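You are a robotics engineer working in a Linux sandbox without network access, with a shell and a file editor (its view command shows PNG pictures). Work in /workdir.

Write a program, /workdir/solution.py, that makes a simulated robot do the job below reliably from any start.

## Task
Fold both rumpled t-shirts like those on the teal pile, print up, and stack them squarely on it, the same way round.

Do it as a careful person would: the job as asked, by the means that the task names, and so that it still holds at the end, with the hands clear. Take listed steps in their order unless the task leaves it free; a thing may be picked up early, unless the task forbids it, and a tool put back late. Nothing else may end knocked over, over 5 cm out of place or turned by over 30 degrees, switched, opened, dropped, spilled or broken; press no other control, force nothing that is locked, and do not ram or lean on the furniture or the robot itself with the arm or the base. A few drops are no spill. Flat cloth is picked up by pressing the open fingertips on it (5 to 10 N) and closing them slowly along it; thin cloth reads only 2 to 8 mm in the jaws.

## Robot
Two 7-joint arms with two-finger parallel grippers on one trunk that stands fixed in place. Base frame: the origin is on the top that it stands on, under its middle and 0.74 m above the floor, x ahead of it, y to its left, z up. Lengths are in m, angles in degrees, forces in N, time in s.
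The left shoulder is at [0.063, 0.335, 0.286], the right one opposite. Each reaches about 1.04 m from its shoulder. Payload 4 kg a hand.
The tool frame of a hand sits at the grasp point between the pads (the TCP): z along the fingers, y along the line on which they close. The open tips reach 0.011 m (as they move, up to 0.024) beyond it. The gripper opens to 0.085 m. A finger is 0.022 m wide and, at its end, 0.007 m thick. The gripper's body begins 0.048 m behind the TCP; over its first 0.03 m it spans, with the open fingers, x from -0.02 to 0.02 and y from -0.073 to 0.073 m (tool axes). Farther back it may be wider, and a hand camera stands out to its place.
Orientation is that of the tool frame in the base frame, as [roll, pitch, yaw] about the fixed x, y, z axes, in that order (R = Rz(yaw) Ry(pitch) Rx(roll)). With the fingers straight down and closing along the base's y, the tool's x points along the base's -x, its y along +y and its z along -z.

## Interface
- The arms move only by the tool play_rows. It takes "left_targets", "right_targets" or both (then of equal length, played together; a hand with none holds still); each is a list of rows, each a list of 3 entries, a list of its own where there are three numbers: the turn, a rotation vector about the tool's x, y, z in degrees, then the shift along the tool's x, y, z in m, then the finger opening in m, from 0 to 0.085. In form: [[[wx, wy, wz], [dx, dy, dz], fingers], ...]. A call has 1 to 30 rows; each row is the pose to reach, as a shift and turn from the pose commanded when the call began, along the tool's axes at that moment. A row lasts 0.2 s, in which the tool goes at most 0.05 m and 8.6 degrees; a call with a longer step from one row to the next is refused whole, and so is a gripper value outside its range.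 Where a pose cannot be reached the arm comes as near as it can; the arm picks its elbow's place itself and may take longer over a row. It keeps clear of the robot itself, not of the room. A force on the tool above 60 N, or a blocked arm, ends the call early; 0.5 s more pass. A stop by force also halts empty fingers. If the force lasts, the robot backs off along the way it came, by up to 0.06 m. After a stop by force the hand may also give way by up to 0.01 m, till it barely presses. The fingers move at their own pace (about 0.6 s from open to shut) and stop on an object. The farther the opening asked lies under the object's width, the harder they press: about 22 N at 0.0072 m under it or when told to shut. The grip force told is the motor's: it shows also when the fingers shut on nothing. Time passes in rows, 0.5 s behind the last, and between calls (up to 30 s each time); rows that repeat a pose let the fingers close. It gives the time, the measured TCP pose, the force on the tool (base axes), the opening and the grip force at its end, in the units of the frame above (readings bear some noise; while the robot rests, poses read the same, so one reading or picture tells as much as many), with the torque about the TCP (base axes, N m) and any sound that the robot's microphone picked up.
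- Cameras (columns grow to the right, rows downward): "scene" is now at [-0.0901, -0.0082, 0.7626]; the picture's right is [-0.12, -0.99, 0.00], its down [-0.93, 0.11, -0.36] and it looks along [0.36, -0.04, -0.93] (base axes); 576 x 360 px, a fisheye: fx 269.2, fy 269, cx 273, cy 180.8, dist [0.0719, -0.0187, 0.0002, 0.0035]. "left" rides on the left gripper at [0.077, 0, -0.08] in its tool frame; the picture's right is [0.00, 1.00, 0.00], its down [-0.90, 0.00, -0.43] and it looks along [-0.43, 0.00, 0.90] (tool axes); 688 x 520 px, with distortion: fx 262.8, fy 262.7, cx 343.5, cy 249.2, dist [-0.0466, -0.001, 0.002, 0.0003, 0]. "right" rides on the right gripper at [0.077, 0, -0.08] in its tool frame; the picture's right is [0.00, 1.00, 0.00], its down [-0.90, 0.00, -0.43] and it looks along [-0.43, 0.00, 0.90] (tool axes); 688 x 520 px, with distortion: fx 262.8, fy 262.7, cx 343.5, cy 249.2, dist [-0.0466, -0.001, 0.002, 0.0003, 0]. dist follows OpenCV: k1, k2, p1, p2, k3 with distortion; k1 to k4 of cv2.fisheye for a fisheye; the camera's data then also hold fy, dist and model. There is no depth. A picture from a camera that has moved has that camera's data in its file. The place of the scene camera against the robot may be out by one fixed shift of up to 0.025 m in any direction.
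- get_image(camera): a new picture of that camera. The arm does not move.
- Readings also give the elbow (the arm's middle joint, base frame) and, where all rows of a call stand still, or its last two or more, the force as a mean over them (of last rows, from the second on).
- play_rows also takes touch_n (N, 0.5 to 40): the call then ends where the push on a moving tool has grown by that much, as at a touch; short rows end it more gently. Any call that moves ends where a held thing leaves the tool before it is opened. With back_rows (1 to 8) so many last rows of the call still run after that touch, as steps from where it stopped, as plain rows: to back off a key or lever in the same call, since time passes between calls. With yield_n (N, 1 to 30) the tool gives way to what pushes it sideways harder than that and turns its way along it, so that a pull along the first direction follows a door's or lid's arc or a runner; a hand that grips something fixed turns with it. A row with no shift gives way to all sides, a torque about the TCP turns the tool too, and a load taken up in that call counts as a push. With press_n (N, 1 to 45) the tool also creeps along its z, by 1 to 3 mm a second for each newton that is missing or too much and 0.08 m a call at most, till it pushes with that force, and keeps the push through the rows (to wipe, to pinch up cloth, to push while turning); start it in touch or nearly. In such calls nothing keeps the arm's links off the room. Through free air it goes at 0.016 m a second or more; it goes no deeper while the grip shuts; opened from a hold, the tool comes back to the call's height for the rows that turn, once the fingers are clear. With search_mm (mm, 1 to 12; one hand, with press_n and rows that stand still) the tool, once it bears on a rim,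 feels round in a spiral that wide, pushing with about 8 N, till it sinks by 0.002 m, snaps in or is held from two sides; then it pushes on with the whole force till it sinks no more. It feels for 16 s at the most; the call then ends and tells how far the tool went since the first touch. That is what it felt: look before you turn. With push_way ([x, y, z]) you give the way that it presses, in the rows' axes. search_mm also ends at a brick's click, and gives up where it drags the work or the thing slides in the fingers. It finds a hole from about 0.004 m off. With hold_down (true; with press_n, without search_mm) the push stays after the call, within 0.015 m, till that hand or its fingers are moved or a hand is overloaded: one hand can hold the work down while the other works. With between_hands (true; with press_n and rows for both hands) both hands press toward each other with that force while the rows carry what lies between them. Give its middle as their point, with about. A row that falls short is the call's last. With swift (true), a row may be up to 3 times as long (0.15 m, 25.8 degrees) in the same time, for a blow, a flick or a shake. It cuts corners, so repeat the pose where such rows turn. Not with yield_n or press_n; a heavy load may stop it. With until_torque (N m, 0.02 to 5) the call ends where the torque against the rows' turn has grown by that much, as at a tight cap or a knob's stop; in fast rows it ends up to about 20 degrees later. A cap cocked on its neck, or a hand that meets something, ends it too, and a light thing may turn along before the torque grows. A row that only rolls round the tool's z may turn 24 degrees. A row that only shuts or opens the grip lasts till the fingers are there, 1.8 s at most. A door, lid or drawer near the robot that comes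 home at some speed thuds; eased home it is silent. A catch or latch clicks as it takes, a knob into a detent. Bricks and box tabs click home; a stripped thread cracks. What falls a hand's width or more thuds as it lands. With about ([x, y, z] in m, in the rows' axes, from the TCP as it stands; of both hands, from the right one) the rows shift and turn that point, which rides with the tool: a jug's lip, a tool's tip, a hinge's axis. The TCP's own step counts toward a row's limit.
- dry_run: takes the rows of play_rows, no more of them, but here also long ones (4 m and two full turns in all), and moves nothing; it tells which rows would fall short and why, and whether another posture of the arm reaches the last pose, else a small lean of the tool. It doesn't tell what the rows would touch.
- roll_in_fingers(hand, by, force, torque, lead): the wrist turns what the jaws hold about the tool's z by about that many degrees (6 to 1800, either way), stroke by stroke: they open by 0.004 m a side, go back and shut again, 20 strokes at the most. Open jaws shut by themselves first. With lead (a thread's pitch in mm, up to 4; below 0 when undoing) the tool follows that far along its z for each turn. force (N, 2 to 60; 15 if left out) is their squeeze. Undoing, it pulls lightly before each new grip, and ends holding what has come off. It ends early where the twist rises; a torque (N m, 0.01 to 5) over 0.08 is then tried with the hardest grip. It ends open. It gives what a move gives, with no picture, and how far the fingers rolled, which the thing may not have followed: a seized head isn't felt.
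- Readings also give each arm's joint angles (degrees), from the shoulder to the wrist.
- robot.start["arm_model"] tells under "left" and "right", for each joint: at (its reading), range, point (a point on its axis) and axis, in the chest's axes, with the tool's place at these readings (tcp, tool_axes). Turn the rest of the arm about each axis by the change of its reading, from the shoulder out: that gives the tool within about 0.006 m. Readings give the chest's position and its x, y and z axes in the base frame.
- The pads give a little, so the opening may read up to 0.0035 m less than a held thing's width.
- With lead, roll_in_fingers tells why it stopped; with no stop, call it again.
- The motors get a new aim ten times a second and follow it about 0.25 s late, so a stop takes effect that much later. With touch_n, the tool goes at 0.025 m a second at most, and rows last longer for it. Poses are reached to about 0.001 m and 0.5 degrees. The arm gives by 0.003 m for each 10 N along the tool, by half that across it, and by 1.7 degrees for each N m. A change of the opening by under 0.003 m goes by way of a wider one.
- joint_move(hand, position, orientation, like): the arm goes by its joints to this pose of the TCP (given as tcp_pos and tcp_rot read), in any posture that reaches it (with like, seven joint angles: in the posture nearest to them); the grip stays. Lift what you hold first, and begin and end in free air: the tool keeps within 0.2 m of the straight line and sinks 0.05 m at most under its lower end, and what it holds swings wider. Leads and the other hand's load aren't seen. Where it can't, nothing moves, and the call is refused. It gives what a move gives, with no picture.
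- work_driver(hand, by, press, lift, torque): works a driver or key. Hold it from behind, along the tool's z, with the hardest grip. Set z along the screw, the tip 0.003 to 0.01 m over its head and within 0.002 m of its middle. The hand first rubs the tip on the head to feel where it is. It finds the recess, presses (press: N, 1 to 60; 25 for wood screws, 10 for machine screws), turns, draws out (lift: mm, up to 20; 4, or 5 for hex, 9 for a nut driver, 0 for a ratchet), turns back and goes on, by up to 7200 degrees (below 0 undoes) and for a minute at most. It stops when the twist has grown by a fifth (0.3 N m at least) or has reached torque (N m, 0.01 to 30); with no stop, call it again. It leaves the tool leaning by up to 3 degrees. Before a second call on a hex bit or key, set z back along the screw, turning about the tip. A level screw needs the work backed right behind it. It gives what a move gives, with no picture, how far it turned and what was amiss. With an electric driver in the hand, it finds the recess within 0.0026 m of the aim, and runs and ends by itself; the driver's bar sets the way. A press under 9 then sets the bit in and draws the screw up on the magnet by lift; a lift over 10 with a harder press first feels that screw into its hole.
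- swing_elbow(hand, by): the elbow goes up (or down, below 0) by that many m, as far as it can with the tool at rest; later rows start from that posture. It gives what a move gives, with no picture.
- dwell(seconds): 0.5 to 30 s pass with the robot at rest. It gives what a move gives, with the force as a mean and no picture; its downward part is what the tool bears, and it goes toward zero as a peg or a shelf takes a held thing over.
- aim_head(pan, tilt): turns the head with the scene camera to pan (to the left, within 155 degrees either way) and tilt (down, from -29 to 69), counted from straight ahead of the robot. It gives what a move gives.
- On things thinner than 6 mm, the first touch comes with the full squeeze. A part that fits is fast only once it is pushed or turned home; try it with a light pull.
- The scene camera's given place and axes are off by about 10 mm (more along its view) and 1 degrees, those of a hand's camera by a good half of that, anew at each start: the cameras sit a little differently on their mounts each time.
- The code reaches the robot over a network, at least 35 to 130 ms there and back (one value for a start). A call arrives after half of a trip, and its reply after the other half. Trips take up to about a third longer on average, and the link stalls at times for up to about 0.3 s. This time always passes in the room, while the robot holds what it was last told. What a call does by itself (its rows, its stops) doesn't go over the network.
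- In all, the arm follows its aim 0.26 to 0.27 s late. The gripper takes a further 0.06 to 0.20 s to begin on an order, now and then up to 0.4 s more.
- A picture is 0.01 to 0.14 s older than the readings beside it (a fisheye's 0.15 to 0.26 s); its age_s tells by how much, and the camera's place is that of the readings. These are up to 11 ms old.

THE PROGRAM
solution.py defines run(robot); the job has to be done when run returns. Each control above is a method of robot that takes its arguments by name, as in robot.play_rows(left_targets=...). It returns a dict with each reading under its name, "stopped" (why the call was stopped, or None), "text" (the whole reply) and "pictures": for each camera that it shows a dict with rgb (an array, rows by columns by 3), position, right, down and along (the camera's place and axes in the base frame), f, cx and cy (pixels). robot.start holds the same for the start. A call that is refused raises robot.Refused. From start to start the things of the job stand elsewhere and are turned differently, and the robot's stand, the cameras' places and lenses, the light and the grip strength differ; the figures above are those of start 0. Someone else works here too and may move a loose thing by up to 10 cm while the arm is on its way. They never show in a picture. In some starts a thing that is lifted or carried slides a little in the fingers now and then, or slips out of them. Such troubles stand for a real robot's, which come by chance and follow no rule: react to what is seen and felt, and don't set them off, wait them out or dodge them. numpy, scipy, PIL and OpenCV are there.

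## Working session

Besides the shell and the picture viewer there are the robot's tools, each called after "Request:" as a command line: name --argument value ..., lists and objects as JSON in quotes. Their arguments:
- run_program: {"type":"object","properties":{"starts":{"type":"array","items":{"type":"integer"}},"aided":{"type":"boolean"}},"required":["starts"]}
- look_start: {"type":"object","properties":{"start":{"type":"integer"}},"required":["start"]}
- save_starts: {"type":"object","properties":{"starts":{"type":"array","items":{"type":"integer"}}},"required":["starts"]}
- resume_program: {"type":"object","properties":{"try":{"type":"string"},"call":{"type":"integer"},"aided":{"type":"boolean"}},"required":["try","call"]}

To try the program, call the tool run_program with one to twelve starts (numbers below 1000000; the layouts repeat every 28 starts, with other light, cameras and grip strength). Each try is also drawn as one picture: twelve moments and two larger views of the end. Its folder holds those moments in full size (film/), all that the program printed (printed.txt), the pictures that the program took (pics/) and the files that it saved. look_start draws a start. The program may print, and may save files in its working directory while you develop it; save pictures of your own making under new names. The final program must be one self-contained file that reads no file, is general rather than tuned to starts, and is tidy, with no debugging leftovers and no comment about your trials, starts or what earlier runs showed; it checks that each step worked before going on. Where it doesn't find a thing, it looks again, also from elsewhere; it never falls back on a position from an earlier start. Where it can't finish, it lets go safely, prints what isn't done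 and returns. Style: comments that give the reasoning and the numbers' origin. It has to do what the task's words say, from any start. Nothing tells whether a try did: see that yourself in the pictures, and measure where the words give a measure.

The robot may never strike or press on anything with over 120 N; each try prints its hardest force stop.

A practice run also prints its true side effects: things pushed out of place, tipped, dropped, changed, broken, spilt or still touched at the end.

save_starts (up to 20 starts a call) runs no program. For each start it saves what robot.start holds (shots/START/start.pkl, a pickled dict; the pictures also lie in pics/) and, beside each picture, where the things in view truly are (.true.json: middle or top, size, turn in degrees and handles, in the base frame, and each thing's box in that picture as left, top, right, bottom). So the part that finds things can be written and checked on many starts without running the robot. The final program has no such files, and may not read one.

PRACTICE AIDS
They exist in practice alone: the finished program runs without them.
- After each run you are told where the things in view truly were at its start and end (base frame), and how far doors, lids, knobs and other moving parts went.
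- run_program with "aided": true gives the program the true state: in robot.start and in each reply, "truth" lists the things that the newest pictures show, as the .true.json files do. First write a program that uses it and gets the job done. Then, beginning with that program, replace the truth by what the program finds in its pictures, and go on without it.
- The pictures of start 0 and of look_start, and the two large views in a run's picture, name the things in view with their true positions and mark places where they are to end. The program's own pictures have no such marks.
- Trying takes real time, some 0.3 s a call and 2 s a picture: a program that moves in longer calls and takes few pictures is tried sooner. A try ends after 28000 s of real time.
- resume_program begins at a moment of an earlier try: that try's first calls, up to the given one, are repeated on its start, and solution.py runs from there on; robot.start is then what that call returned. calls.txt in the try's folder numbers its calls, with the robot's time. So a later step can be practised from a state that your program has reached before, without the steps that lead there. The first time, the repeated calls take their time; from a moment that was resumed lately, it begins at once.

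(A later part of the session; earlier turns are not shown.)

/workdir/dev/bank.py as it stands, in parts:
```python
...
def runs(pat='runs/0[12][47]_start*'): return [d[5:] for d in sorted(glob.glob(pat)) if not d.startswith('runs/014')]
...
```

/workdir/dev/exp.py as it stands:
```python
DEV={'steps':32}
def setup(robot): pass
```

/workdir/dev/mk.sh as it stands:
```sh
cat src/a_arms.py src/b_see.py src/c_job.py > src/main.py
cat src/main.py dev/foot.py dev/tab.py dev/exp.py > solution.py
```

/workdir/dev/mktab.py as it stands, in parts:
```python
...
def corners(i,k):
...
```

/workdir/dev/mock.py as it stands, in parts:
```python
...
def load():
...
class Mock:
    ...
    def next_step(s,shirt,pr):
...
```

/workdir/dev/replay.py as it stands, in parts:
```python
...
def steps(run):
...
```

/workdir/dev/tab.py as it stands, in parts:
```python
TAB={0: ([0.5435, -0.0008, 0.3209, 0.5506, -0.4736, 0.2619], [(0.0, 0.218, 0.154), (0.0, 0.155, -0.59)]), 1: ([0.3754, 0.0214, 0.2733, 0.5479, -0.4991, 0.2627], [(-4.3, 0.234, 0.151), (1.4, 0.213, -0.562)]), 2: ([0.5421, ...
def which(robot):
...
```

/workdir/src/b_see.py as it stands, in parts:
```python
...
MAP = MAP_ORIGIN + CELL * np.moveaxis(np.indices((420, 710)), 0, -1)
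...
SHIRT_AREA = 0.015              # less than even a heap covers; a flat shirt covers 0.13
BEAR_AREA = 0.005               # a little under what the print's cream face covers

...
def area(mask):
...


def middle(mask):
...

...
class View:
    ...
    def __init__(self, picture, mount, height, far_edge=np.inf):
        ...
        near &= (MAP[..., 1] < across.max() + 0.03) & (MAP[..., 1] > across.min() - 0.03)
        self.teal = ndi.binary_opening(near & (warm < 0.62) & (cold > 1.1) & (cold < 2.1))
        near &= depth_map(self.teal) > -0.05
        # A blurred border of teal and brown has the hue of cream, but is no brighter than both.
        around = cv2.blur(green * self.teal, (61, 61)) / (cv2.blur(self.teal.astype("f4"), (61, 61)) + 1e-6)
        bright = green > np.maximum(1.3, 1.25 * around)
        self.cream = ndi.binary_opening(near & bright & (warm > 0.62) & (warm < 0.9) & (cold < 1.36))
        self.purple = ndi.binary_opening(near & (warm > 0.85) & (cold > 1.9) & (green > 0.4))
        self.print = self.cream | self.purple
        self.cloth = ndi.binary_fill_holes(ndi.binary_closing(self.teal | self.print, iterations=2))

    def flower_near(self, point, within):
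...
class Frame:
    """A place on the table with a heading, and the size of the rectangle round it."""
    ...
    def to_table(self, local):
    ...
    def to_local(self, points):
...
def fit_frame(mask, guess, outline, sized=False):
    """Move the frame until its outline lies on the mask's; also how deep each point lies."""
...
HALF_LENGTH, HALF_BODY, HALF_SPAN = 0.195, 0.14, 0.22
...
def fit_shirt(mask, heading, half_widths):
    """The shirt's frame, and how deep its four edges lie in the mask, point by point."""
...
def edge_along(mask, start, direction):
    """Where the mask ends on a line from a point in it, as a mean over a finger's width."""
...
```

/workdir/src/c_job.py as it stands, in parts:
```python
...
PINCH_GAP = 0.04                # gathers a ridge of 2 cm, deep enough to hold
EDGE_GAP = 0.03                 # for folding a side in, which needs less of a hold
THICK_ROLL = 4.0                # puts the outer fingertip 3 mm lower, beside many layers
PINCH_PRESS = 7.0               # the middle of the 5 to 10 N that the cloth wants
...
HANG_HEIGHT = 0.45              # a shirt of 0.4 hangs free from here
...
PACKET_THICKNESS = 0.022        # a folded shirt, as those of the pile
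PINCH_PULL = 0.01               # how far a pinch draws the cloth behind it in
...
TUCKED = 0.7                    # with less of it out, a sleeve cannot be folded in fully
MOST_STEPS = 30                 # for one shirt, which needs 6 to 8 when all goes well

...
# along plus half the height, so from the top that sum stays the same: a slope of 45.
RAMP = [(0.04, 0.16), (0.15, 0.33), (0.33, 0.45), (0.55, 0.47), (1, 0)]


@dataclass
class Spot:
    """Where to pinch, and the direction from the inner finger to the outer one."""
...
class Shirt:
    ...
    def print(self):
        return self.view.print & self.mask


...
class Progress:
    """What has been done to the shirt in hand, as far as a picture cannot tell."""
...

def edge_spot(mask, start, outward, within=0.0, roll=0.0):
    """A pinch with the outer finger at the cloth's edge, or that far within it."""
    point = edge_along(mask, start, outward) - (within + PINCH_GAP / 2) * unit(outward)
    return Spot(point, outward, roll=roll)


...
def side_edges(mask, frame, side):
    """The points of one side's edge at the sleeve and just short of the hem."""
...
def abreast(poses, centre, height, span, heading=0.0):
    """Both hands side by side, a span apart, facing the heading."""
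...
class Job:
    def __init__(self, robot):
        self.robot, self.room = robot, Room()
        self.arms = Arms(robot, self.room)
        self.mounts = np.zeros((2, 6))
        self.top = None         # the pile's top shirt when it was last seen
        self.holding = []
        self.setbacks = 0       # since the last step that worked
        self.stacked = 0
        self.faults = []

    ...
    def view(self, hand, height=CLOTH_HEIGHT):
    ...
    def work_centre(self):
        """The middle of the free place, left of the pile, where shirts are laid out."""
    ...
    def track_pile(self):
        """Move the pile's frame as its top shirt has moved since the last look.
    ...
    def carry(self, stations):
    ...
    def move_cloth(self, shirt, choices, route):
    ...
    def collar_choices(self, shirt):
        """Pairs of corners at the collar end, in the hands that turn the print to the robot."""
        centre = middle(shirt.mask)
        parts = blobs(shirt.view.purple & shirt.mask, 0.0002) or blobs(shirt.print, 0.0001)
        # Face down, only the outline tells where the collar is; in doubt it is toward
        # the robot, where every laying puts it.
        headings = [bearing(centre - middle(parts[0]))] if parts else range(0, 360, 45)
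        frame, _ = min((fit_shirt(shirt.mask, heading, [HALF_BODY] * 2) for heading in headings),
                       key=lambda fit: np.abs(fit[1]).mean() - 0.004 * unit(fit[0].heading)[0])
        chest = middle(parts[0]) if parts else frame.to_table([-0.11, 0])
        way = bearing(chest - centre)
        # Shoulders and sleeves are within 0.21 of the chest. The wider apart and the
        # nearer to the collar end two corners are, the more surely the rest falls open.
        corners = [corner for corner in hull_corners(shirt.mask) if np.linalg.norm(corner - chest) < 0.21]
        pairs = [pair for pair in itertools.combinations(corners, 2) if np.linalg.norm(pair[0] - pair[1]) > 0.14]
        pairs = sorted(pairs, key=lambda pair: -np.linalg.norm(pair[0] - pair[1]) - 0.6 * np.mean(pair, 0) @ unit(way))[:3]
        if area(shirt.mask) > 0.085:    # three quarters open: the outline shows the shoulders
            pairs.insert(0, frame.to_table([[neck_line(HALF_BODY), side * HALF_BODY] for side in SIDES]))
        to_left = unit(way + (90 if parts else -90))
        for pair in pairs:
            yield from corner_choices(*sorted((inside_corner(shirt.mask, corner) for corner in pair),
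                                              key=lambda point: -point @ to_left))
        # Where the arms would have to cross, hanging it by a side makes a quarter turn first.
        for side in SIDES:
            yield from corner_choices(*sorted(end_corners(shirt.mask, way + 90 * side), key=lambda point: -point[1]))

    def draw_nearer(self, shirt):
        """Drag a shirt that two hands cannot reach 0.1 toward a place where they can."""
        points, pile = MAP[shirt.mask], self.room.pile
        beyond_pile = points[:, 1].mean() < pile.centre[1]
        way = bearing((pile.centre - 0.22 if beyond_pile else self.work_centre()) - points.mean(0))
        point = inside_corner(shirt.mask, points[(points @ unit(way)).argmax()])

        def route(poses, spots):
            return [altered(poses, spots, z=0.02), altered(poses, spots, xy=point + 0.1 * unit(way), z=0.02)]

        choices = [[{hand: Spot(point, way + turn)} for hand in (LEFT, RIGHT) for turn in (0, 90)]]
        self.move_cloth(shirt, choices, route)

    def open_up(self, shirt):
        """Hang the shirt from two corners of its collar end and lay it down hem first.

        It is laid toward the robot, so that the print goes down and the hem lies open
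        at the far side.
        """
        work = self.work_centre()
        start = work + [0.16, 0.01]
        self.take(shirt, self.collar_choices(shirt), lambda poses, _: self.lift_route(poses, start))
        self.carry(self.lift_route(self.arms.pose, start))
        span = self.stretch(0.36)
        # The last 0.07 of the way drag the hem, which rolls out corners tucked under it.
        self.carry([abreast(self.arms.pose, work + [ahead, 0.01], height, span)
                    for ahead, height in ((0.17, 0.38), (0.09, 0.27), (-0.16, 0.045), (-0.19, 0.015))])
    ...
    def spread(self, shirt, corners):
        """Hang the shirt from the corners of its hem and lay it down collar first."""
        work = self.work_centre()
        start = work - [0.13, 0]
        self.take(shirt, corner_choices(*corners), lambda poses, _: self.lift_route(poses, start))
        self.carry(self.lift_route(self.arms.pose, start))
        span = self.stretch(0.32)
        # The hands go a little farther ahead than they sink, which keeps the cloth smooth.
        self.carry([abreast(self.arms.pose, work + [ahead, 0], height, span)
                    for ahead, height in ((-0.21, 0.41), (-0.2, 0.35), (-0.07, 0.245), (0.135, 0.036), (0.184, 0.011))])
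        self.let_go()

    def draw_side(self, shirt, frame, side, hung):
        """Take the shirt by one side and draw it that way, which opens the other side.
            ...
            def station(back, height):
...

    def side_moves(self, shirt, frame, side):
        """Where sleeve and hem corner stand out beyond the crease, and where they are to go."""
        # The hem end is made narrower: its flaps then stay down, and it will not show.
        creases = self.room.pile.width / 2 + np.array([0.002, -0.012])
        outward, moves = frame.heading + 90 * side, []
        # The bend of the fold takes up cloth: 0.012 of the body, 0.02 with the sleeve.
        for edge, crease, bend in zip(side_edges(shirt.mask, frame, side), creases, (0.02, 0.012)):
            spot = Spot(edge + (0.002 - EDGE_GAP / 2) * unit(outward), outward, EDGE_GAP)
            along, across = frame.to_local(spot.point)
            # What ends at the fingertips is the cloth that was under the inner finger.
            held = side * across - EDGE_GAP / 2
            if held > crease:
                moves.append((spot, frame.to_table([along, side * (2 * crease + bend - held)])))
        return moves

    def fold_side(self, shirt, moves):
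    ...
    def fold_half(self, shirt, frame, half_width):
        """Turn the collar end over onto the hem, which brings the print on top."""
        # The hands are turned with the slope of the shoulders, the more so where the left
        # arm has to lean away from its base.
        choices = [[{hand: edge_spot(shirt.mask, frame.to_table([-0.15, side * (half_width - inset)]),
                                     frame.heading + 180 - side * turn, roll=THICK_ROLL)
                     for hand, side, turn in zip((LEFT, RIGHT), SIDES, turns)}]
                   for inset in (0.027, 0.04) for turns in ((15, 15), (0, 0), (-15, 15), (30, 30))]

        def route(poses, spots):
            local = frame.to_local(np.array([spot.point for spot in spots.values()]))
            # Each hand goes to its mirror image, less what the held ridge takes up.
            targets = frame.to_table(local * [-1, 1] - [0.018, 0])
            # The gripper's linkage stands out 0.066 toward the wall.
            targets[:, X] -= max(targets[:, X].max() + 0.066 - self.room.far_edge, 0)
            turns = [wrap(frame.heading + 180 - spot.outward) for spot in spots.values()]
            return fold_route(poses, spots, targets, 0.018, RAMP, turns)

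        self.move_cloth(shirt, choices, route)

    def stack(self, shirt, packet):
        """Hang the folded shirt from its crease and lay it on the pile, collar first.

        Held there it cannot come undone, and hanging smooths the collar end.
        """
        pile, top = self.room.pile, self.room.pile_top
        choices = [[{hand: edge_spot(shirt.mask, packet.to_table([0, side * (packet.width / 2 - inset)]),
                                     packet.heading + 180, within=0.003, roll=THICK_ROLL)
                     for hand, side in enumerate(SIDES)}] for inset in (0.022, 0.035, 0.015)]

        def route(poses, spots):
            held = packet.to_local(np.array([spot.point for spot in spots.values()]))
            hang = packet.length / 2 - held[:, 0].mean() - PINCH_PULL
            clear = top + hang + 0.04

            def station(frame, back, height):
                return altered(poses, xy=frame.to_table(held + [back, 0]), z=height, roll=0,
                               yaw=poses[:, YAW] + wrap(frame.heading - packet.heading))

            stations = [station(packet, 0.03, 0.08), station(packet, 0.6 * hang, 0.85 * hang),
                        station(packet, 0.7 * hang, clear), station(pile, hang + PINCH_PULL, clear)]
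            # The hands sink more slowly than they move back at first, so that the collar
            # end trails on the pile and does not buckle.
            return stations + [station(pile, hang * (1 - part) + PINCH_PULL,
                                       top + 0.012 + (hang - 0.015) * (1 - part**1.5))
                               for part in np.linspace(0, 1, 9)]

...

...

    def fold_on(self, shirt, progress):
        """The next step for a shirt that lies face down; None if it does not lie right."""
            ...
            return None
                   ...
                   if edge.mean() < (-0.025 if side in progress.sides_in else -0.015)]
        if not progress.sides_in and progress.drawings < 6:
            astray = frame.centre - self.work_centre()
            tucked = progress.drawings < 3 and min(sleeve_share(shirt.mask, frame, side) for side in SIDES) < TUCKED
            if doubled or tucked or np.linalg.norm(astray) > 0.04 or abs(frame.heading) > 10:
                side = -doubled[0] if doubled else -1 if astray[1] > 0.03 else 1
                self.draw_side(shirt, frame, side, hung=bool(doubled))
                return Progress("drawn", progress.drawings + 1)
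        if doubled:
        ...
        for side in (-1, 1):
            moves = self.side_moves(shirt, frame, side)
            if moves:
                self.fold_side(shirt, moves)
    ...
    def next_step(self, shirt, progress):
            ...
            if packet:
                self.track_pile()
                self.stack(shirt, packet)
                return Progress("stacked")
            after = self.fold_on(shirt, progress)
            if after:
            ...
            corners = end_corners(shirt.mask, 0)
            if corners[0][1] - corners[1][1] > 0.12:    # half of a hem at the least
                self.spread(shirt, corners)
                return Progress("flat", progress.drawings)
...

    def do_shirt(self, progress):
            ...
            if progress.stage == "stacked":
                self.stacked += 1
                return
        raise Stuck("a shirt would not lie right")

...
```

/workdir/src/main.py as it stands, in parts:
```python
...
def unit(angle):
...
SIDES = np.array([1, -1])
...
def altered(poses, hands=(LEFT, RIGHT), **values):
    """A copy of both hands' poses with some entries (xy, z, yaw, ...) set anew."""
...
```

```bash
cd /workdir; cp -r src /tmp/src_024; python3 - <<'EOF'
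p='src/c_job.py'; s=open(p).read()
def sub(a,b):
    global s
    assert s.count(a)==1,(s.count(a),a)
    s=s.replace(a,b)
sub('''        return self.view.print & self.mask
''','''        """What is not teal within the outline: surer than its colour where little shows."""
        return ndi.binary_opening(self.mask & ~self.view.teal & ~self.view.table)
''')
sub('''def edge_spot(mask, start, outward, within=0.0, roll=0.0):
    """A pinch with the outer finger at the cloth's edge, or that far within it."""
    point = edge_along(mask, start, outward) - (within + PINCH_GAP / 2) * unit(outward)
    return Spot(point, outward, roll=roll)
''','''def edge_spot(mask, start, outward, within=0.0, gap=PINCH_GAP, roll=0.0):
    """A pinch with the outer finger at the cloth's edge, or that far within it."""
    return Spot(edge_along(mask, start, outward) - (within + gap / 2) * unit(outward), outward, gap, roll)
''')
sub('''THICK_ROLL = 4.0 ''','''WIDE_GAP = 0.048                # reaches from a shoulder's edge onto the side folded in
THICK_ROLL = 4.0 ''')
sub('''MOST_STEPS = 30 ''','''MOST_STEPS = 40 ''')
sub('''        self.stacked = 0
''','''        self.mendings = 0       # tries to make the folded shirt in hand tidier
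        self.stacked = 0
''')
sub('''key=lambda fit: np.abs(fit[1]).mean() - 0.004 * unit(fit[0].heading)[0])''',
    '''key=lambda fit: np.abs(fit[1]).mean() * (1 - 0.2 * unit(fit[0].heading)[0]))''')

# spread: shared lay-down
sub('''        # The hands go a little farther ahead than they sink, which keeps the cloth smooth.
        self.carry([abreast(self.arms.pose, work + [ahead, 0], height, span)
                    for ahead, height in ((-0.21, 0.41), (-0.2, 0.35), (-0.07, 0.245), (0.135, 0.036), (0.184, 0.011))])
''','''        self.carry([abreast(self.arms.pose, work + [ahead, 0], height, span) for ahead, height in LAYING])
''')
sub('''RAMP = [(0.04, 0.16), (0.15, 0.33), (0.33, 0.45), (0.55, 0.47), (1, 0)]
''','''RAMP = [(0.04, 0.16), (0.15, 0.33), (0.33, 0.45), (0.55, 0.47), (1, 0)]
# Laying a shirt that hangs from its hem: (ahead of the work place's middle, height).
# The hands go a little farther ahead than they sink, which keeps the cloth smooth.
LAYING = [(-0.21, 0.41), (-0.2, 0.35), (-0.07, 0.245), (0.135, 0.036), (0.184, 0.011)]
''')

# side moves: flap never narrower than 0.05
sub('''            spot = Spot(edge + (0.002 - EDGE_GAP / 2) * unit(outward), outward, EDGE_GAP)
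            along, across = frame.to_local(spot.point)
            # What ends at the fingertips is the cloth that was under the inner finger.
            held = side * across - EDGE_GAP / 2
            if held > crease:
                moves.append((spot, frame.to_table([along, side * (2 * crease + bend - held)])))
''','''            spot = Spot(edge + (0.002 - EDGE_GAP / 2) * unit(outward), outward, EDGE_GAP)
            along, across = frame.to_local(spot.point)
            # What ends at the fingertips is the cloth that was under the inner finger.
            held = side * across - EDGE_GAP / 2
            if held > crease or side not in sides_in:
                crease = min(crease, held - 0.02)       # a narrower flap would spring back
                moves.append((spot, frame.to_table([along, side * (2 * crease + bend - held)])))
''')
sub('def side_moves(self, shirt, frame, side):','def side_moves(self, shirt, frame, side, sides_in):')
sub('self.side_moves(shirt, frame, side)\n','self.side_moves(shirt, frame, side, progress.sides_in)\n')

sub('''frame.heading + 180 - side * turn, roll=THICK_ROLL)''','''frame.heading + 180 - side * turn, gap=WIDE_GAP, roll=THICK_ROLL)''')
sub('for inset in (0.027, 0.04) for turns','for inset in (0.022, 0.035) for turns')
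sub('frame.to_table([-0.15, side * (half_width - inset)])','frame.to_table([-0.14, side * (half_width - inset)])')
sub('local * [-1, 1] - [0.018, 0]','local * [-1, 1] - [0.02, 0]')

a=s.index('    def stack(self'); b=s.index('        choices = [[{hand: edge_spot(shirt.mask, packet')
s=s[:a]+'''    def move_packet(self, shirt, packet, goal, top):
        """Hang the folded shirt from its crease and lay it down at a height, collar first.

        Held there it cannot come undone, and hanging smooths the collar end.
        """
'''+s[b:]
sub('station(pile, hang + PINCH_PULL, clear)]','station(goal, hang + PINCH_PULL, clear)]')
sub('''            # end trails on the pile and does not buckle.
            return stations + [station(pile, ''','''            # end trails and does not buckle.
            return stations + [station(goal, ''')
sub('''        self.move_cloth(shirt, choices, route)
        self.room.pile_top += PACKET_THICKNESS
''','''        self.move_cloth(shirt, choices, route)

    def unfold(self, shirt, packet):
        """Undo the last fold by the hem, which shows beyond the collar once it has hung."""
        choices = [[{hand: edge_spot(shirt.mask, packet.to_table([0, side * across]), packet.heading,
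                                     within=-0.012, gap=EDGE_GAP)
                     for hand, side in enumerate(SIDES)}] for across in (0.06, 0.07)]

        def route(poses, _):
            held = self.work_centre() + poses[:, :Z] - poses[:, :Z].mean(0)
            return [altered(poses, z=0.05)] + [altered(poses, xy=held + [ahead, 0], z=height)
                                               for ahead, height in [(0.05, 0.3), (-0.13, HANG_HEIGHT), *LAYING]]

        self.move_cloth(shirt, choices, route)
''')

a=s.index('    def fold_on(self'); b=s.index('        if not progress.sides_in and progress.drawings < 6:')
s=s[:a]+'''    def is_tidy(self, shirt, packet):
        """Whether the whole print shows, with nothing sticking out 0.025 to its sides."""
        beside = packet.to_local(MAP[shirt.mask])[:, 1] - packet.to_local(middle(shirt.print))[1]
        return area(shirt.print) > BEAR_AREA and np.percentile(np.abs(beside), 99.5) < self.room.pile.width / 2 + 0.025

    def finish(self, shirt, packet, progress):
        """Stack a folded shirt if it is tidy; else smooth it, and next fold it anew."""
        room = self.room
        if self.is_tidy(shirt, packet) or self.mendings == 3:
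            self.track_pile()
            self.move_packet(shirt, packet, room.pile, room.pile_top)
            room.pile_top += PACKET_THICKNESS
            return Progress("stacked")
        self.mendings += 1
        if self.mendings % 2:
            self.move_packet(shirt, packet, Frame(self.work_centre() + [0.06, 0], 0), 0)
        else:
            self.unfold(shirt, packet)
        return progress

    def fold_on(self, shirt, progress):
        """The next step for a shirt that lies face down; None if it does not lie right."""
        crease = self.room.pile.width / 2
        halves = [[HALF_BODY, crease] if side in progress.sides_in else [HALF_BODY] for side in SIDES]
        headings = [0] if progress.sides_in else [0, 180]
        frame, depths = min((fit_shirt(shirt.mask, heading, pair)
                             for heading in headings for pair in itertools.product(*halves)),
                            key=lambda fit: np.abs(fit[1]).mean())
        hem, left, right, neck = depths
        if area(shirt.print) > 0.0003 or abs(frame.heading) > 90 or max(np.abs(hem).mean(), np.abs(neck).mean()) > 0.015:
            return None
        # An open side that falls 0.015 short is doubled over; a folded one may be 0.025 in.
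        doubled = [side for side, edge in zip(SIDES, (left, right))
                   if edge.mean() < (-0.025 if side in progress.sides_in else -0.015)]
'''+s[b:]
sub('''            if doubled or tucked or np.linalg.norm(astray) > 0.04 or abs(frame.heading) > 10:
                side = -doubled[0] if doubled else -1 if astray[1] > 0.03 else 1
                self.draw_side(shirt, frame, side, hung=bool(doubled))
''','''            # A hem corner that is tucked under by 0.025 would flip out of the fold.
            closed = doubled + [side for side in SIDES if progress.drawings < 4 and
                                side * frame.to_local(side_edges(shirt.mask, frame, side))[1, 1] < HALF_BODY - 0.025]
            if closed or tucked or np.linalg.norm(astray) > 0.04 or abs(frame.heading) > 10:
                side = -closed[0] if closed else -1 if astray[1] > 0.03 else 1
                self.draw_side(shirt, frame, side, hung=bool(closed))
''')
sub('''                self.track_pile()
                self.stack(shirt, packet)
                return Progress("stacked")
''','''                return self.finish(shirt, packet, progress)
''')
sub('''            if corners[0][1] - corners[1][1] > 0.12:    # half of a hem at the least
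''','''            ahead, across = corners[0] - corners[1]
            if across > max(0.12, abs(ahead)):      # half of a hem at the least, lying across
''')
sub('''                self.stacked += 1
''','''                self.stacked, self.mendings = self.stacked + 1, 0
''')
open(p,'w').write(s)
p='src/b_see.py'; s=open(p).read()
sub('''        self.print = self.cream | self.purple
        self.cloth = ndi.binary_fill_holes(ndi.binary_closing(self.teal | self.print, iterations=2))
''','''        self.cloth = ndi.binary_fill_holes(ndi.binary_closing(self.teal | self.cream | self.purple, iterations=2))
''')
sub('''BEAR_AREA = 0.005               # a little under what the print's cream face covers''','''BEAR_AREA = 0.006               # a little under the 0.007 that the print covers''')
open(p,'w').write(s)
EOF
sh dev/mk.sh; cat > /tmp/f.py <<'EOF'
import sys; sys.path[:0]=['dev','src']
import replay, bank, main as M, numpy as np
for r in bank.runs():
    for stage,name,m,p,st in bank.get(r):
        if stage.startswith('folded') and p.any():
            f,d=M.fit_frame(m,M.Frame(M.middle(m),0,.187,.17),M.rectangle,sized=True)
            b=f.to_local(M.MAP[m])[:,1]-f.to_local(M.middle(p))[1]
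            print(r,name,'%.3f %.3f'%(np.percentile(abs(b),99.5)-st[3][4]/2,abs(b).max()-st[3][4]/2))
EOF
python3 /tmp/f.py
```

```text
017_start10 v09_foldedss.png 0.007 0.009
017_start10 v19_foldedss.png 0.004 0.006
017_start14 v09_foldedss.png 0.019 0.023
017_start14 v24_foldedss.png 0.003 0.006
017_start19 v11_foldedss.png -0.001 0.002
017_start19 v23_foldedss.png 0.023 0.029
017_start4 v11_foldedss.png 0.006 0.009
017_start4 v21_foldedss.png 0.006 0.009
017_start7 v09_foldedss.png 0.003 0.005
017_start7 v21_foldedss.png 0.014 0.017
024_start21 v11_foldedss.png 0.027 0.032
024_start21 v21_foldedss.png 0.011 0.013
024_start23 v11_foldedss.png 0.005 0.008
024_start23 v21_foldedss.png 0.007 0.012
024_start25 v09_foldedss.png 0.031 0.035
024_start25 v25_foldedss.png 0.019 0.027
024_start27 v11_foldedss.png 0.014 0.017
024_start27 v21_foldedss.png 0.011 0.013
024_start33 v11_foldedss.png 0.007 0.009
024_start37 v11_foldedss.png 0.003 0.004
024_start37 v23_foldedss.png 0.011 0.014
```

```bash
cd /workdir; cat > /tmp/g.py <<'EOF'
import sys; sys.path[:0]=['dev','src']
import replay, main as M, numpy as np
for r in ('024_start21','024_start33','024_start37','017_start7'):
    S=replay.steps(r)
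    for k,s in enumerate(S):
        if s[0].startswith('folded') or (s[0]=='flatss' and S[k+1][0].startswith('folded')):
            for mend in ((0,1) if s[0].startswith('folded') else (0,)):
                j,sh,st=replay.load(r,k); j.check_unmoved=lambda *a:None; j.mendings=mend; j.is_tidy=lambda *a:False
                P=[]; op=j.pinch; j.pinch=lambda d,h:(P.append(np.round(d[h][:,[0,1,3,4]],3).tolist()),op(d,h))
                try: res=j.next_step(sh,M.Progress('folded' if 'fold' in st else 'flat',0,frozenset((1,-1))))
                except M.Setback as e: res=e
                print(r,s[1],mend,P,getattr(res,'stage',res),np.round(j.arms.pose[:,:2],3).tolist())
EOF
(timeout 500 python3 dev/mock.py "[0,5,9]" > /tmp/m1.txt 2>&1 &) ; timeout 500 python3 /tmp/g.py; sleep 5; cat /tmp/m1.txt
```

```text
024_start21 v10_flatss.png 0 [[[0.237, 0.133, 257.819, 5.0], [0.24, -0.001, 107.819, -5.0]]] folded [[0.523, 0.147], [0.533, 0.013]]
024_start21 v11_foldedss.png 0 [[[0.408, 0.142, 274.021, 0.0], [0.412, -0.001, 94.021, 0.0]]] folded [[0.393, 0.158], [0.386, 0.014]]
024_start21 v11_foldedss.png 1 [] the cloth is out of reach [[0.333, 0.086], [0.391, -0.199]]
024_start21 v20_flatss.png 0 [[[0.244, 0.16, 252.183, 10.0], [0.25, 0.028, 102.183, -10.0]]] folded [[0.537, 0.145], [0.519, 0.015]]
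024_start21 v21_foldedss.png 0 [[[0.434, 0.156, 263.599, 0.0], [0.417, 0.021, 83.599, 0.0]]] folded [[0.388, 0.154], [0.386, 0.018]]
024_start21 v21_foldedss.png 1 [] the cloth is out of reach [[0.333, 0.086], [0.391, -0.199]]
024_start33 v10_flatss.png 0 [[[0.233, 0.189, 258.109, 15.0], [0.237, 0.057, 108.109, -10.0]]] folded [[0.528, 0.205], [0.538, 0.074]]
024_start33 v11_foldedss.png 0 [[[0.407, 0.189, 273.781, -5.0], [0.417, 0.061, 93.781, 0.0]]] folded [[0.386, 0.2], [0.387, 0.072]]
024_start33 v11_foldedss.png 1 [[[0.572, 0.196, 273.781, -20.0], [0.573, 0.076, 93.781, 15.0]]] folded [[0.571, 0.196], [0.571, 0.076]]
024_start33 v28_flatss.png 0 [[[0.234, 0.202, 256.782, 20.0], [0.228, 0.082, 106.782, -20.0]]] folded [[0.527, 0.211], [0.541, 0.092]]
024_start33 v29_foldedss.png 0 [[[0.558, 0.1, 274.028, -10.0], [0.416, 0.09, 94.028, -10.0]]] open [[0.197, 0.249], [0.197, 0.045]]
024_start33 v29_foldedss.png 1 [[[0.558, 0.1, 274.028, -10.0], [0.416, 0.09, 94.028, -10.0]]] open [[0.197, 0.249], [0.197, 0.045]]
024_start37 v10_flatss.png 0 [[[0.197, 0.148, 255.234, 10.0], [0.192, 0.012, 105.234, -10.0]]] folded [[0.482, 0.149], [0.488, 0.014]]
024_start37 v11_foldedss.png 0 [[[0.366, 0.145, 270.474, -5.0], [0.37, 0.017, 90.474, 0.0]]] folded [[0.336, 0.151], [0.339, 0.024]]
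024_start37 v11_foldedss.png 1 [] the cloth is out of reach [[0.289, 0.087], [0.342, -0.196]]
024_start37 v22_flatss.png 0 [[[0.187, 0.148, 255.893, 15.0], [0.203, 0.011, 105.893, -10.0]]] folded [[0.483, 0.153], [0.472, 0.015]]
024_start37 v23_foldedss.png 0 [[[0.359, 0.147, 273.503, 0.0], [0.367, 0.008, 93.503, 0.0]]] folded [[0.341, 0.157], [0.34, 0.018]]
024_start37 v23_foldedss.png 1 [[[0.516, 0.147, 273.503, -20.0], [0.526, 0.027, 93.503, 20.0]]] folded [[0.518, 0.147], [0.528, 0.027]]
017_start7 v08_flatss.png 0 [[[0.238, 0.189, 256.539, 15.0], [0.238, 0.056, 106.539, -10.0]]] folded [[0.525, 0.197], [0.533, 0.064]]
017_start7 v09_foldedss.png 0 [[[0.411, 0.184, 273.107, -5.0], [0.415, 0.06, 93.107, 0.0]]] folded [[0.389, 0.199], [0.387, 0.075]]
017_start7 v09_foldedss.png 1 [[[0.562, 0.19, 273.107, 0.0], [0.565, 0.07, 93.107, -5.0]]] folded [[0.567, 0.197], [0.571, 0.077]]
017_start7 v20_flatss.png 0 [[[0.233, 0.188, 257.116, 15.0], [0.254, 0.053, 107.116, -10.0]]] folded [[0.53, 0.199], [0.519, 0.063]]
017_start7 v21_foldedss.png 0 [[[0.396, 0.171, 105.535, 5.0], [0.432, 0.035, 105.535, -5.0]]] folded [[0.389, 0.207], [0.388, 0.067]]
017_start7 v21_foldedss.png 1 [[[0.552, 0.204, 285.535, -15.0], [0.572, 0.085, 105.535, 10.0]]] folded [[0.559, 0.197], [0.579, 0.078]]
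```

```bash
cd /workdir; sed -i 's/Frame(self.work_centre() + \[0.06, 0\], 0), 0)/Frame(self.work_centre() + [0.04, 0], 0), 0)/; s/            held = self.work_centre() + poses\[:, :Z\] - poses\[:, :Z\].mean(0)/            # The hands stop 0.015 earlier than for a flat shirt: turned so, they need more room.\n            held = self.work_centre() - [0.015, 0] + poses[:, :Z] - poses[:, :Z].mean(0)/' src/c_job.py; cat /tmp/m1.txt; cat > dev/exp.py <<'EOF'
DEV={'steps':34}
def setup(robot):
    if which(robot) in (2,6):
        DEV['shirts']=1; DEV['steps']=18
        Job.is_tidy=lambda s,*a: s.mendings>=2
EOF
sh dev/mk.sh; python3 - <<'EOF'
import sys; sys.path[:0]=['dev']
import tab
for i in range(28): print(i,tab.TAB[i][1])
EOF
```

```text
0 t=285 survey 22s e=[-0.2  0.1] top=0.039 edge=0.628 0.186x0.173 h=2.0 open:17s/1.1 flat:17s/1.1 air1:10s/1.3 air-1:9s/1.3 side:11s/1.4 side:11s/1.3 folded:12s/1.5 stacked:14s/2.3 open:23s/1.6 flat:17s/0.8 air1:10s/1.0 air-1:9s/1.1 side:11s/1.2 side:11s/1.1 folded:11s/1.3 stacked:14s/1.9
0 [(0.0, 0.218, 0.154), (0.0, 0.155, -0.59)]
1 [(-4.3, 0.234, 0.151), (1.4, 0.213, -0.562)]
2 [(18.6, 0.246, 0.122), (7.3, 0.145, -0.534)]
3 [(6.1, 0.197, 0.192), (21.5, 0.186, -0.525)]
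4 [(8.4, 0.214, 0.194), (23.9, 0.212, -0.519)]
5 [(14.3, 0.172, 0.197), (20.9, 0.147, -0.52)]
6 [(19.4, 0.245, 0.189), (18.4, 0.243, -0.555)]
7 [(10.0, 0.232, 0.163), (1.2, 0.197, -0.535)]
8 [(-1.0, 0.248, 0.141), (24.5, 0.207, -0.59)]
9 [(14.7, 0.143, 0.201), (-6.1, 0.124, -0.584)]
10 [(24.1, 0.181, 0.19), (23.0, 0.216, -0.547)]
11 [(6.4, 0.244, 0.131), (25.4, 0.188, -0.581)]
12 [(7.3, 0.26, 0.193), (26.3, 0.241, -0.545)]
13 [(9.3, 0.227, 0.201), (18.1, 0.201, -0.51)]
14 [(12.4, 0.229, 0.203), (19.0, 0.158, -0.559)]
15 [(38.5, 0.208, 0.198), (17.1, 0.198, -0.513)]
16 [(-4.8, 0.202, 0.123), (8.5, 0.148, -0.538)]
17 [(38.7, 0.244, 0.206), (-3.4, 0.249, -0.577)]
18 [(19.3, 0.247, 0.168), (1.1, 0.163, -0.587)]
19 [(35.3, 0.193, 0.213), (12.8, 0.156, -0.511)]
20 [(18.4, 0.242, 0.206), (4.1, 0.217, -0.566)]
21 [(16.0, 0.243, 0.21), (23.5, 0.161, -0.544)]
22 [(23.3, 0.228, 0.166), (-1.2, 0.241, -0.592)]
23 [(15.6, 0.213, 0.174), (-7.9, 0.219, -0.564)]
24 [(28.8, 0.187, 0.213), (10.4, 0.184, -0.611)]
25 [(11.0, 0.252, 0.209), (25.9, 0.179, -0.592)]
26 [(31.0, 0.228, 0.173), (6.0, 0.146, -0.528)]
27 [(18.7, 0.204, 0.193), (10.2, 0.224, -0.562)]
```

```bash
cd /workdir; sleep 20; cat /tmp/m1.txt | cut -c1-260; pgrep -fa mock
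```

```text
0 t=285 survey 22s e=[-0.2  0.1] top=0.039 edge=0.628 0.186x0.173 h=2.0 open:17s/1.1 flat:17s/1.1 air1:10s/1.3 air-1:9s/1.3 side:11s/1.4 side:11s/1.3 folded:12s/1.5 stacked:14s/2.3 open:23s/1.6 flat:17s/0.8 air1:10s/1.0 air-1:9s/1.1 side:11s/1.2 side:11s/1.1 f
6223 timeout 500 python3 dev/mock.py [0,5,9]
```

Request:
run_program --starts '[30,34,40,42,43,45,52,54]'

```text
start 30: the program ran to its end; ended at 390 s after 177 calls; force stops 0; side effects: none; picture: runs/025_start30/film.png
truly, at the start (base frame, m): teal t-shirt middle [0.246, 0.122, 0.009]; teal t-shirt middle [0.145, -0.534, 0.009]; folded teal t-shirt middle [0.443, -0.196, 0.03], turned -89.0 degrees; folded teal t-shirt middle [0.45, -0.202, 0.01], turned -91.0 degrees
truly, at the end (base frame, m): teal t-shirt middle [0.433, -0.194, 0.051]; teal t-shirt middle [0.439, -0.197, 0.072]; folded teal t-shirt middle [0.443, -0.196, 0.03], turned -89.0 degrees; folded teal t-shirt middle [0.45, -0.202, 0.01], turned -91.0 degrees

start 34: the program ran to its end; ended at 417 s after 177 calls; force stops 0; side effects: none; picture: runs/025_start34/film.png
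truly, at the start (base frame, m): teal t-shirt middle [0.245, 0.189, 0.009]; teal t-shirt middle [0.243, -0.555, 0.009]; folded teal t-shirt middle [0.443, -0.196, 0.03], turned -89.0 degrees; folded teal t-shirt middle [0.45, -0.202, 0.01], turned -91.0 degrees
truly, at the end (base frame, m): teal t-shirt middle [0.442, -0.198, 0.052]; teal t-shirt middle [0.441, -0.194, 0.074]; folded teal t-shirt middle [0.443, -0.196, 0.03], turned -89.0 degrees; folded teal t-shirt middle [0.45, -0.202, 0.01], turned -91.0 degrees

start 40: the program ran to its end; ended at 386 s after 172 calls; force stops 0; side effects: none; picture: runs/025_start40/film.png
truly, at the start (base frame, m): teal t-shirt middle [0.26, 0.193, 0.009]; teal t-shirt middle [0.241, -0.545, 0.009]; folded teal t-shirt middle [0.443, -0.196, 0.03], turned -89.0 degrees; folded teal t-shirt middle [0.45, -0.202, 0.01], turned -91.0 degrees
truly, at the end (base frame, m): teal t-shirt middle [0.439, -0.197, 0.051]; teal t-shirt middle [0.44, -0.195, 0.074]; folded teal t-shirt middle [0.443, -0.196, 0.03], turned -89.0 degrees; folded teal t-shirt middle [0.45, -0.202, 0.01], turned -91.0 degrees

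start 42: the program ran to its end; ended at 365 s after 162 calls; force stops 0; side effects: none; picture: runs/025_start42/film.png
truly, at the start (base frame, m): teal t-shirt middle [0.229, 0.203, 0.009]; teal t-shirt middle [0.158, -0.559, 0.009]; folded teal t-shirt middle [0.443, -0.196, 0.03], turned -89.0 degrees; folded teal t-shirt middle [0.45, -0.202, 0.01], turned -91.0 degrees
truly, at the end (base frame, m): teal t-shirt middle [0.437, -0.198, 0.052]; teal t-shirt middle [0.442, -0.198, 0.075]; folded teal t-shirt middle [0.443, -0.196, 0.03], turned -89.0 degrees; folded teal t-shirt middle [0.45, -0.202, 0.01], turned -91.0 degrees

start 43: the program ran to its end; ended at 476 s after 214 calls; force stops 0; side effects: none; picture: runs/025_start43/film.png
truly, at the start (base frame, m): teal t-shirt middle [0.208, 0.198, 0.009]; teal t-shirt middle [0.198, -0.513, 0.009]; folded teal t-shirt middle [0.443, -0.196, 0.03], turned -89.0 degrees; folded teal t-shirt middle [0.45, -0.202, 0.01], turned -91.0 degrees
truly, at the end (base frame, m): teal t-shirt middle [0.443, -0.195, 0.051]; teal t-shirt middle [0.433, -0.2, 0.074]; folded teal t-shirt middle [0.443, -0.196, 0.03], turned -89.0 degrees; folded teal t-shirt middle [0.45, -0.202, 0.01], turned -91.0 degrees

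start 45: the program ran to its end; ended at 406 s after 178 calls; force stops 0; side effects: none; picture: runs/025_start45/film.png
truly, at the start (base frame, m): teal t-shirt middle [0.244, 0.206, 0.009]; teal t-shirt middle [0.249, -0.577, 0.009]; folded teal t-shirt middle [0.443, -0.196, 0.03], turned -89.0 degrees; folded teal t-shirt middle [0.45, -0.202, 0.01], turned -91.0 degrees
truly, at the end (base frame, m): teal t-shirt middle [0.448, -0.201, 0.052]; teal t-shirt middle [0.447, -0.2, 0.073]; folded teal t-shirt middle [0.443, -0.196, 0.03], turned -89.0 degrees; folded teal t-shirt middle [0.45, -0.202, 0.01], turned -91.0 degrees

start 52: the program ran to its end; ended at 483 s after 220 calls; force stops 0; side effects: none; picture: runs/025_start52/film.png
truly, at the start (base frame, m): teal t-shirt middle [0.187, 0.213, 0.009]; teal t-shirt middle [0.184, -0.611, 0.009]; folded teal t-shirt middle [0.443, -0.196, 0.03], turned -89.0 degrees; folded teal t-shirt middle [0.45, -0.202, 0.01], turned -91.0 degrees
truly, at the end (base frame, m): teal t-shirt middle [0.444, -0.203, 0.054]; teal t-shirt middle [0.443, -0.196, 0.076]; folded teal t-shirt middle [0.445, -0.196, 0.03], turned -89.0 degrees; folded teal t-shirt middle [0.451, -0.202, 0.01], turned -91.0 degrees

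start 54: the program ran to its end; ended at 501 s after 219 calls; force stops 0; side effects: none; picture: runs/025_start54/film.png
truly, at the start (base frame, m): teal t-shirt middle [0.228, 0.173, 0.009]; teal t-shirt middle [0.146, -0.528, 0.009]; folded teal t-shirt middle [0.443, -0.146, 0.03], turned -89.0 degrees; folded teal t-shirt middle [0.45, -0.152, 0.01], turned -91.0 degrees
truly, at the end (base frame, m): teal t-shirt middle [0.449, -0.149, 0.051]; teal t-shirt middle [0.444, -0.146, 0.075]; folded teal t-shirt middle [0.443, -0.146, 0.03], turned -89.0 degrees; folded teal t-shirt middle [0.45, -0.152, 0.01], turned -91.0 degrees
```

```bash
cd /workdir; cat /tmp/m1.txt | cut -c1-200; cat > dev/q.py <<'EOF'
import glob,os,sys,re
fs=[]
for d in sys.argv[1:]:
    vs=sorted(glob.glob(f'{d}/v*.png'))
    print(d[5:],' '.join(l.split()[1] for l in open(d+'/log.txt') if l.startswith('STEP')))
    P=[l.strip()[5:] for l in open(d+'/log.txt') if l.startswith('PILE')]; print('     ',P[0],P[2] if len(P)>2 else '',P[-1])
    for i,f in enumerate(vs):
        if 'folded' in f and i+2<len(vs) and 'pile' in vs[i+1]: fs+=[vs[i-3],vs[i-1],f,vs[i+2]]
os.system('W=158 H=170 python3 dev/sheet.py /tmp/a.png 8 '+' '.join(fs))
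EOF
python3 dev/q.py runs/025_start*
```

```text
0 t=285 survey 22s e=[-0.2  0.1] top=0.039 edge=0.628 0.186x0.173 h=2.0 open:17s/1.1 flat:17s/1.1 air1:10s/1.3 air-1:9s/1.3 side:11s/1.4 side:11s/1.3 folded:12s/1.5 stacked:14s/2.3 open:23s/1.6 flat:1
5 t=286 survey 21s e=[-1.   0.8] top=0.040 edge=0.628 0.188x0.174 h=1.2 open:17s/1.1 flat:17s/1.0 air1:10s/1.3 air-1:9s/1.2 side:11s/1.3 side:11s/1.3 folded:12s/1.3 stacked:14s/2.3 open:23s/2.3 flat:1
9 t=289 survey 21s e=[-0.4 -1.7] top=0.033 edge=0.578 0.190x0.176 h=1.9 open:17s/1.1 flat:17s/1.0 air1:10s/1.3 air-1:9s/1.1 side:11s/1.3 side:11s/1.4 folded:12s/1.4 stacked:14s/2.0 open:23s/1.5 flat:1
025_start30 rumpled open flat drawn1 drawn2 flats flatss foldedss rumpled open flat drawn1 drawn2 drawn3 drawn4 flats flatss foldedss
      [0.44, -0.195, 0.982, 0.184, 0.167] [0.436, -0.191, -0.497, 0.182, 0.194] [0.44, -0.195, -0.519, 0.18, 0.189]
025_start34 rumpled open flat drawn1 drawn2 drawn3 drawn4 flats flatss foldedss rumpled open flat drawn1 drawn2 flats flatss foldedss
      [0.442, -0.198, 0.238, 0.186, 0.168] [0.446, -0.201, 0.93, 0.179, 0.18] [0.445, -0.197, 6.072, 0.178, 0.187]
025_start40 rumpled open flat drawn1 drawn2 flats flatss foldedss rumpled open flat drawn1 drawn2 drawn3 flats flatss foldedss
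      [0.441, -0.199, -0.18, 0.186, 0.169] [0.446, -0.199, 2.596, 0.182, 0.194] [0.448, -0.198, 3.913, 0.177, 0.184]
025_start42 rumpled open flat drawn1 drawn2 flats flatss foldedss rumpled open flat drawn1 drawn2 flats flatss foldedss
      [0.441, -0.196, -0.454, 0.186, 0.167] [0.442, -0.195, -2.584, 0.177, 0.19] [0.445, -0.195, 0.604, 0.177, 0.193]
025_start43 rumpled open flat open flat drawn1 drawn2 drawn3 drawn4 flats flatss foldedss rumpled open flat drawn1 drawn2 drawn3 drawn4 flats flatss foldedss
      [0.44, -0.197, 0.308, 0.183, 0.166] [0.447, -0.196, -1.107, 0.183, 0.17] [0.441, -0.2, -0.083, 0.183, 0.184]
025_start45 rumpled open flat drawn1 drawn2 flats flatss foldedss rumpled open flat drawn1 drawn2 drawn3 drawn4 flats flatss foldedss
      [0.442, -0.198, 0.852, 0.184, 0.166] [0.452, -0.2, 5.055, 0.188, 0.179] [0.452, -0.197, -1.254, 0.178, 0.191]
025_start52 rumpled open flat open flat open flat drawn1 drawn2 drawn3 drawn4 flats flatss foldedss rumpled open flat drawn1 drawn2 flats flatss foldedss
      [0.441, -0.197, 0.284, 0.186, 0.169] [0.445, -0.202, 0.72, 0.176, 0.183] [0.443, -0.199, 1.334, 0.178, 0.203]
025_start54 rumpled open flat open flat open flat drawn1 drawn2 flats flatss foldedss rumpled open flat drawn1 drawn2 drawn3 drawn4 flats flatss foldedss
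      [0.442, -0.15, 0.025, 0.185, 0.168] [0.451, -0.149, -2.358, 0.189, 0.182] [0.451, -0.15, 1.569, 0.176, 0.192]
```

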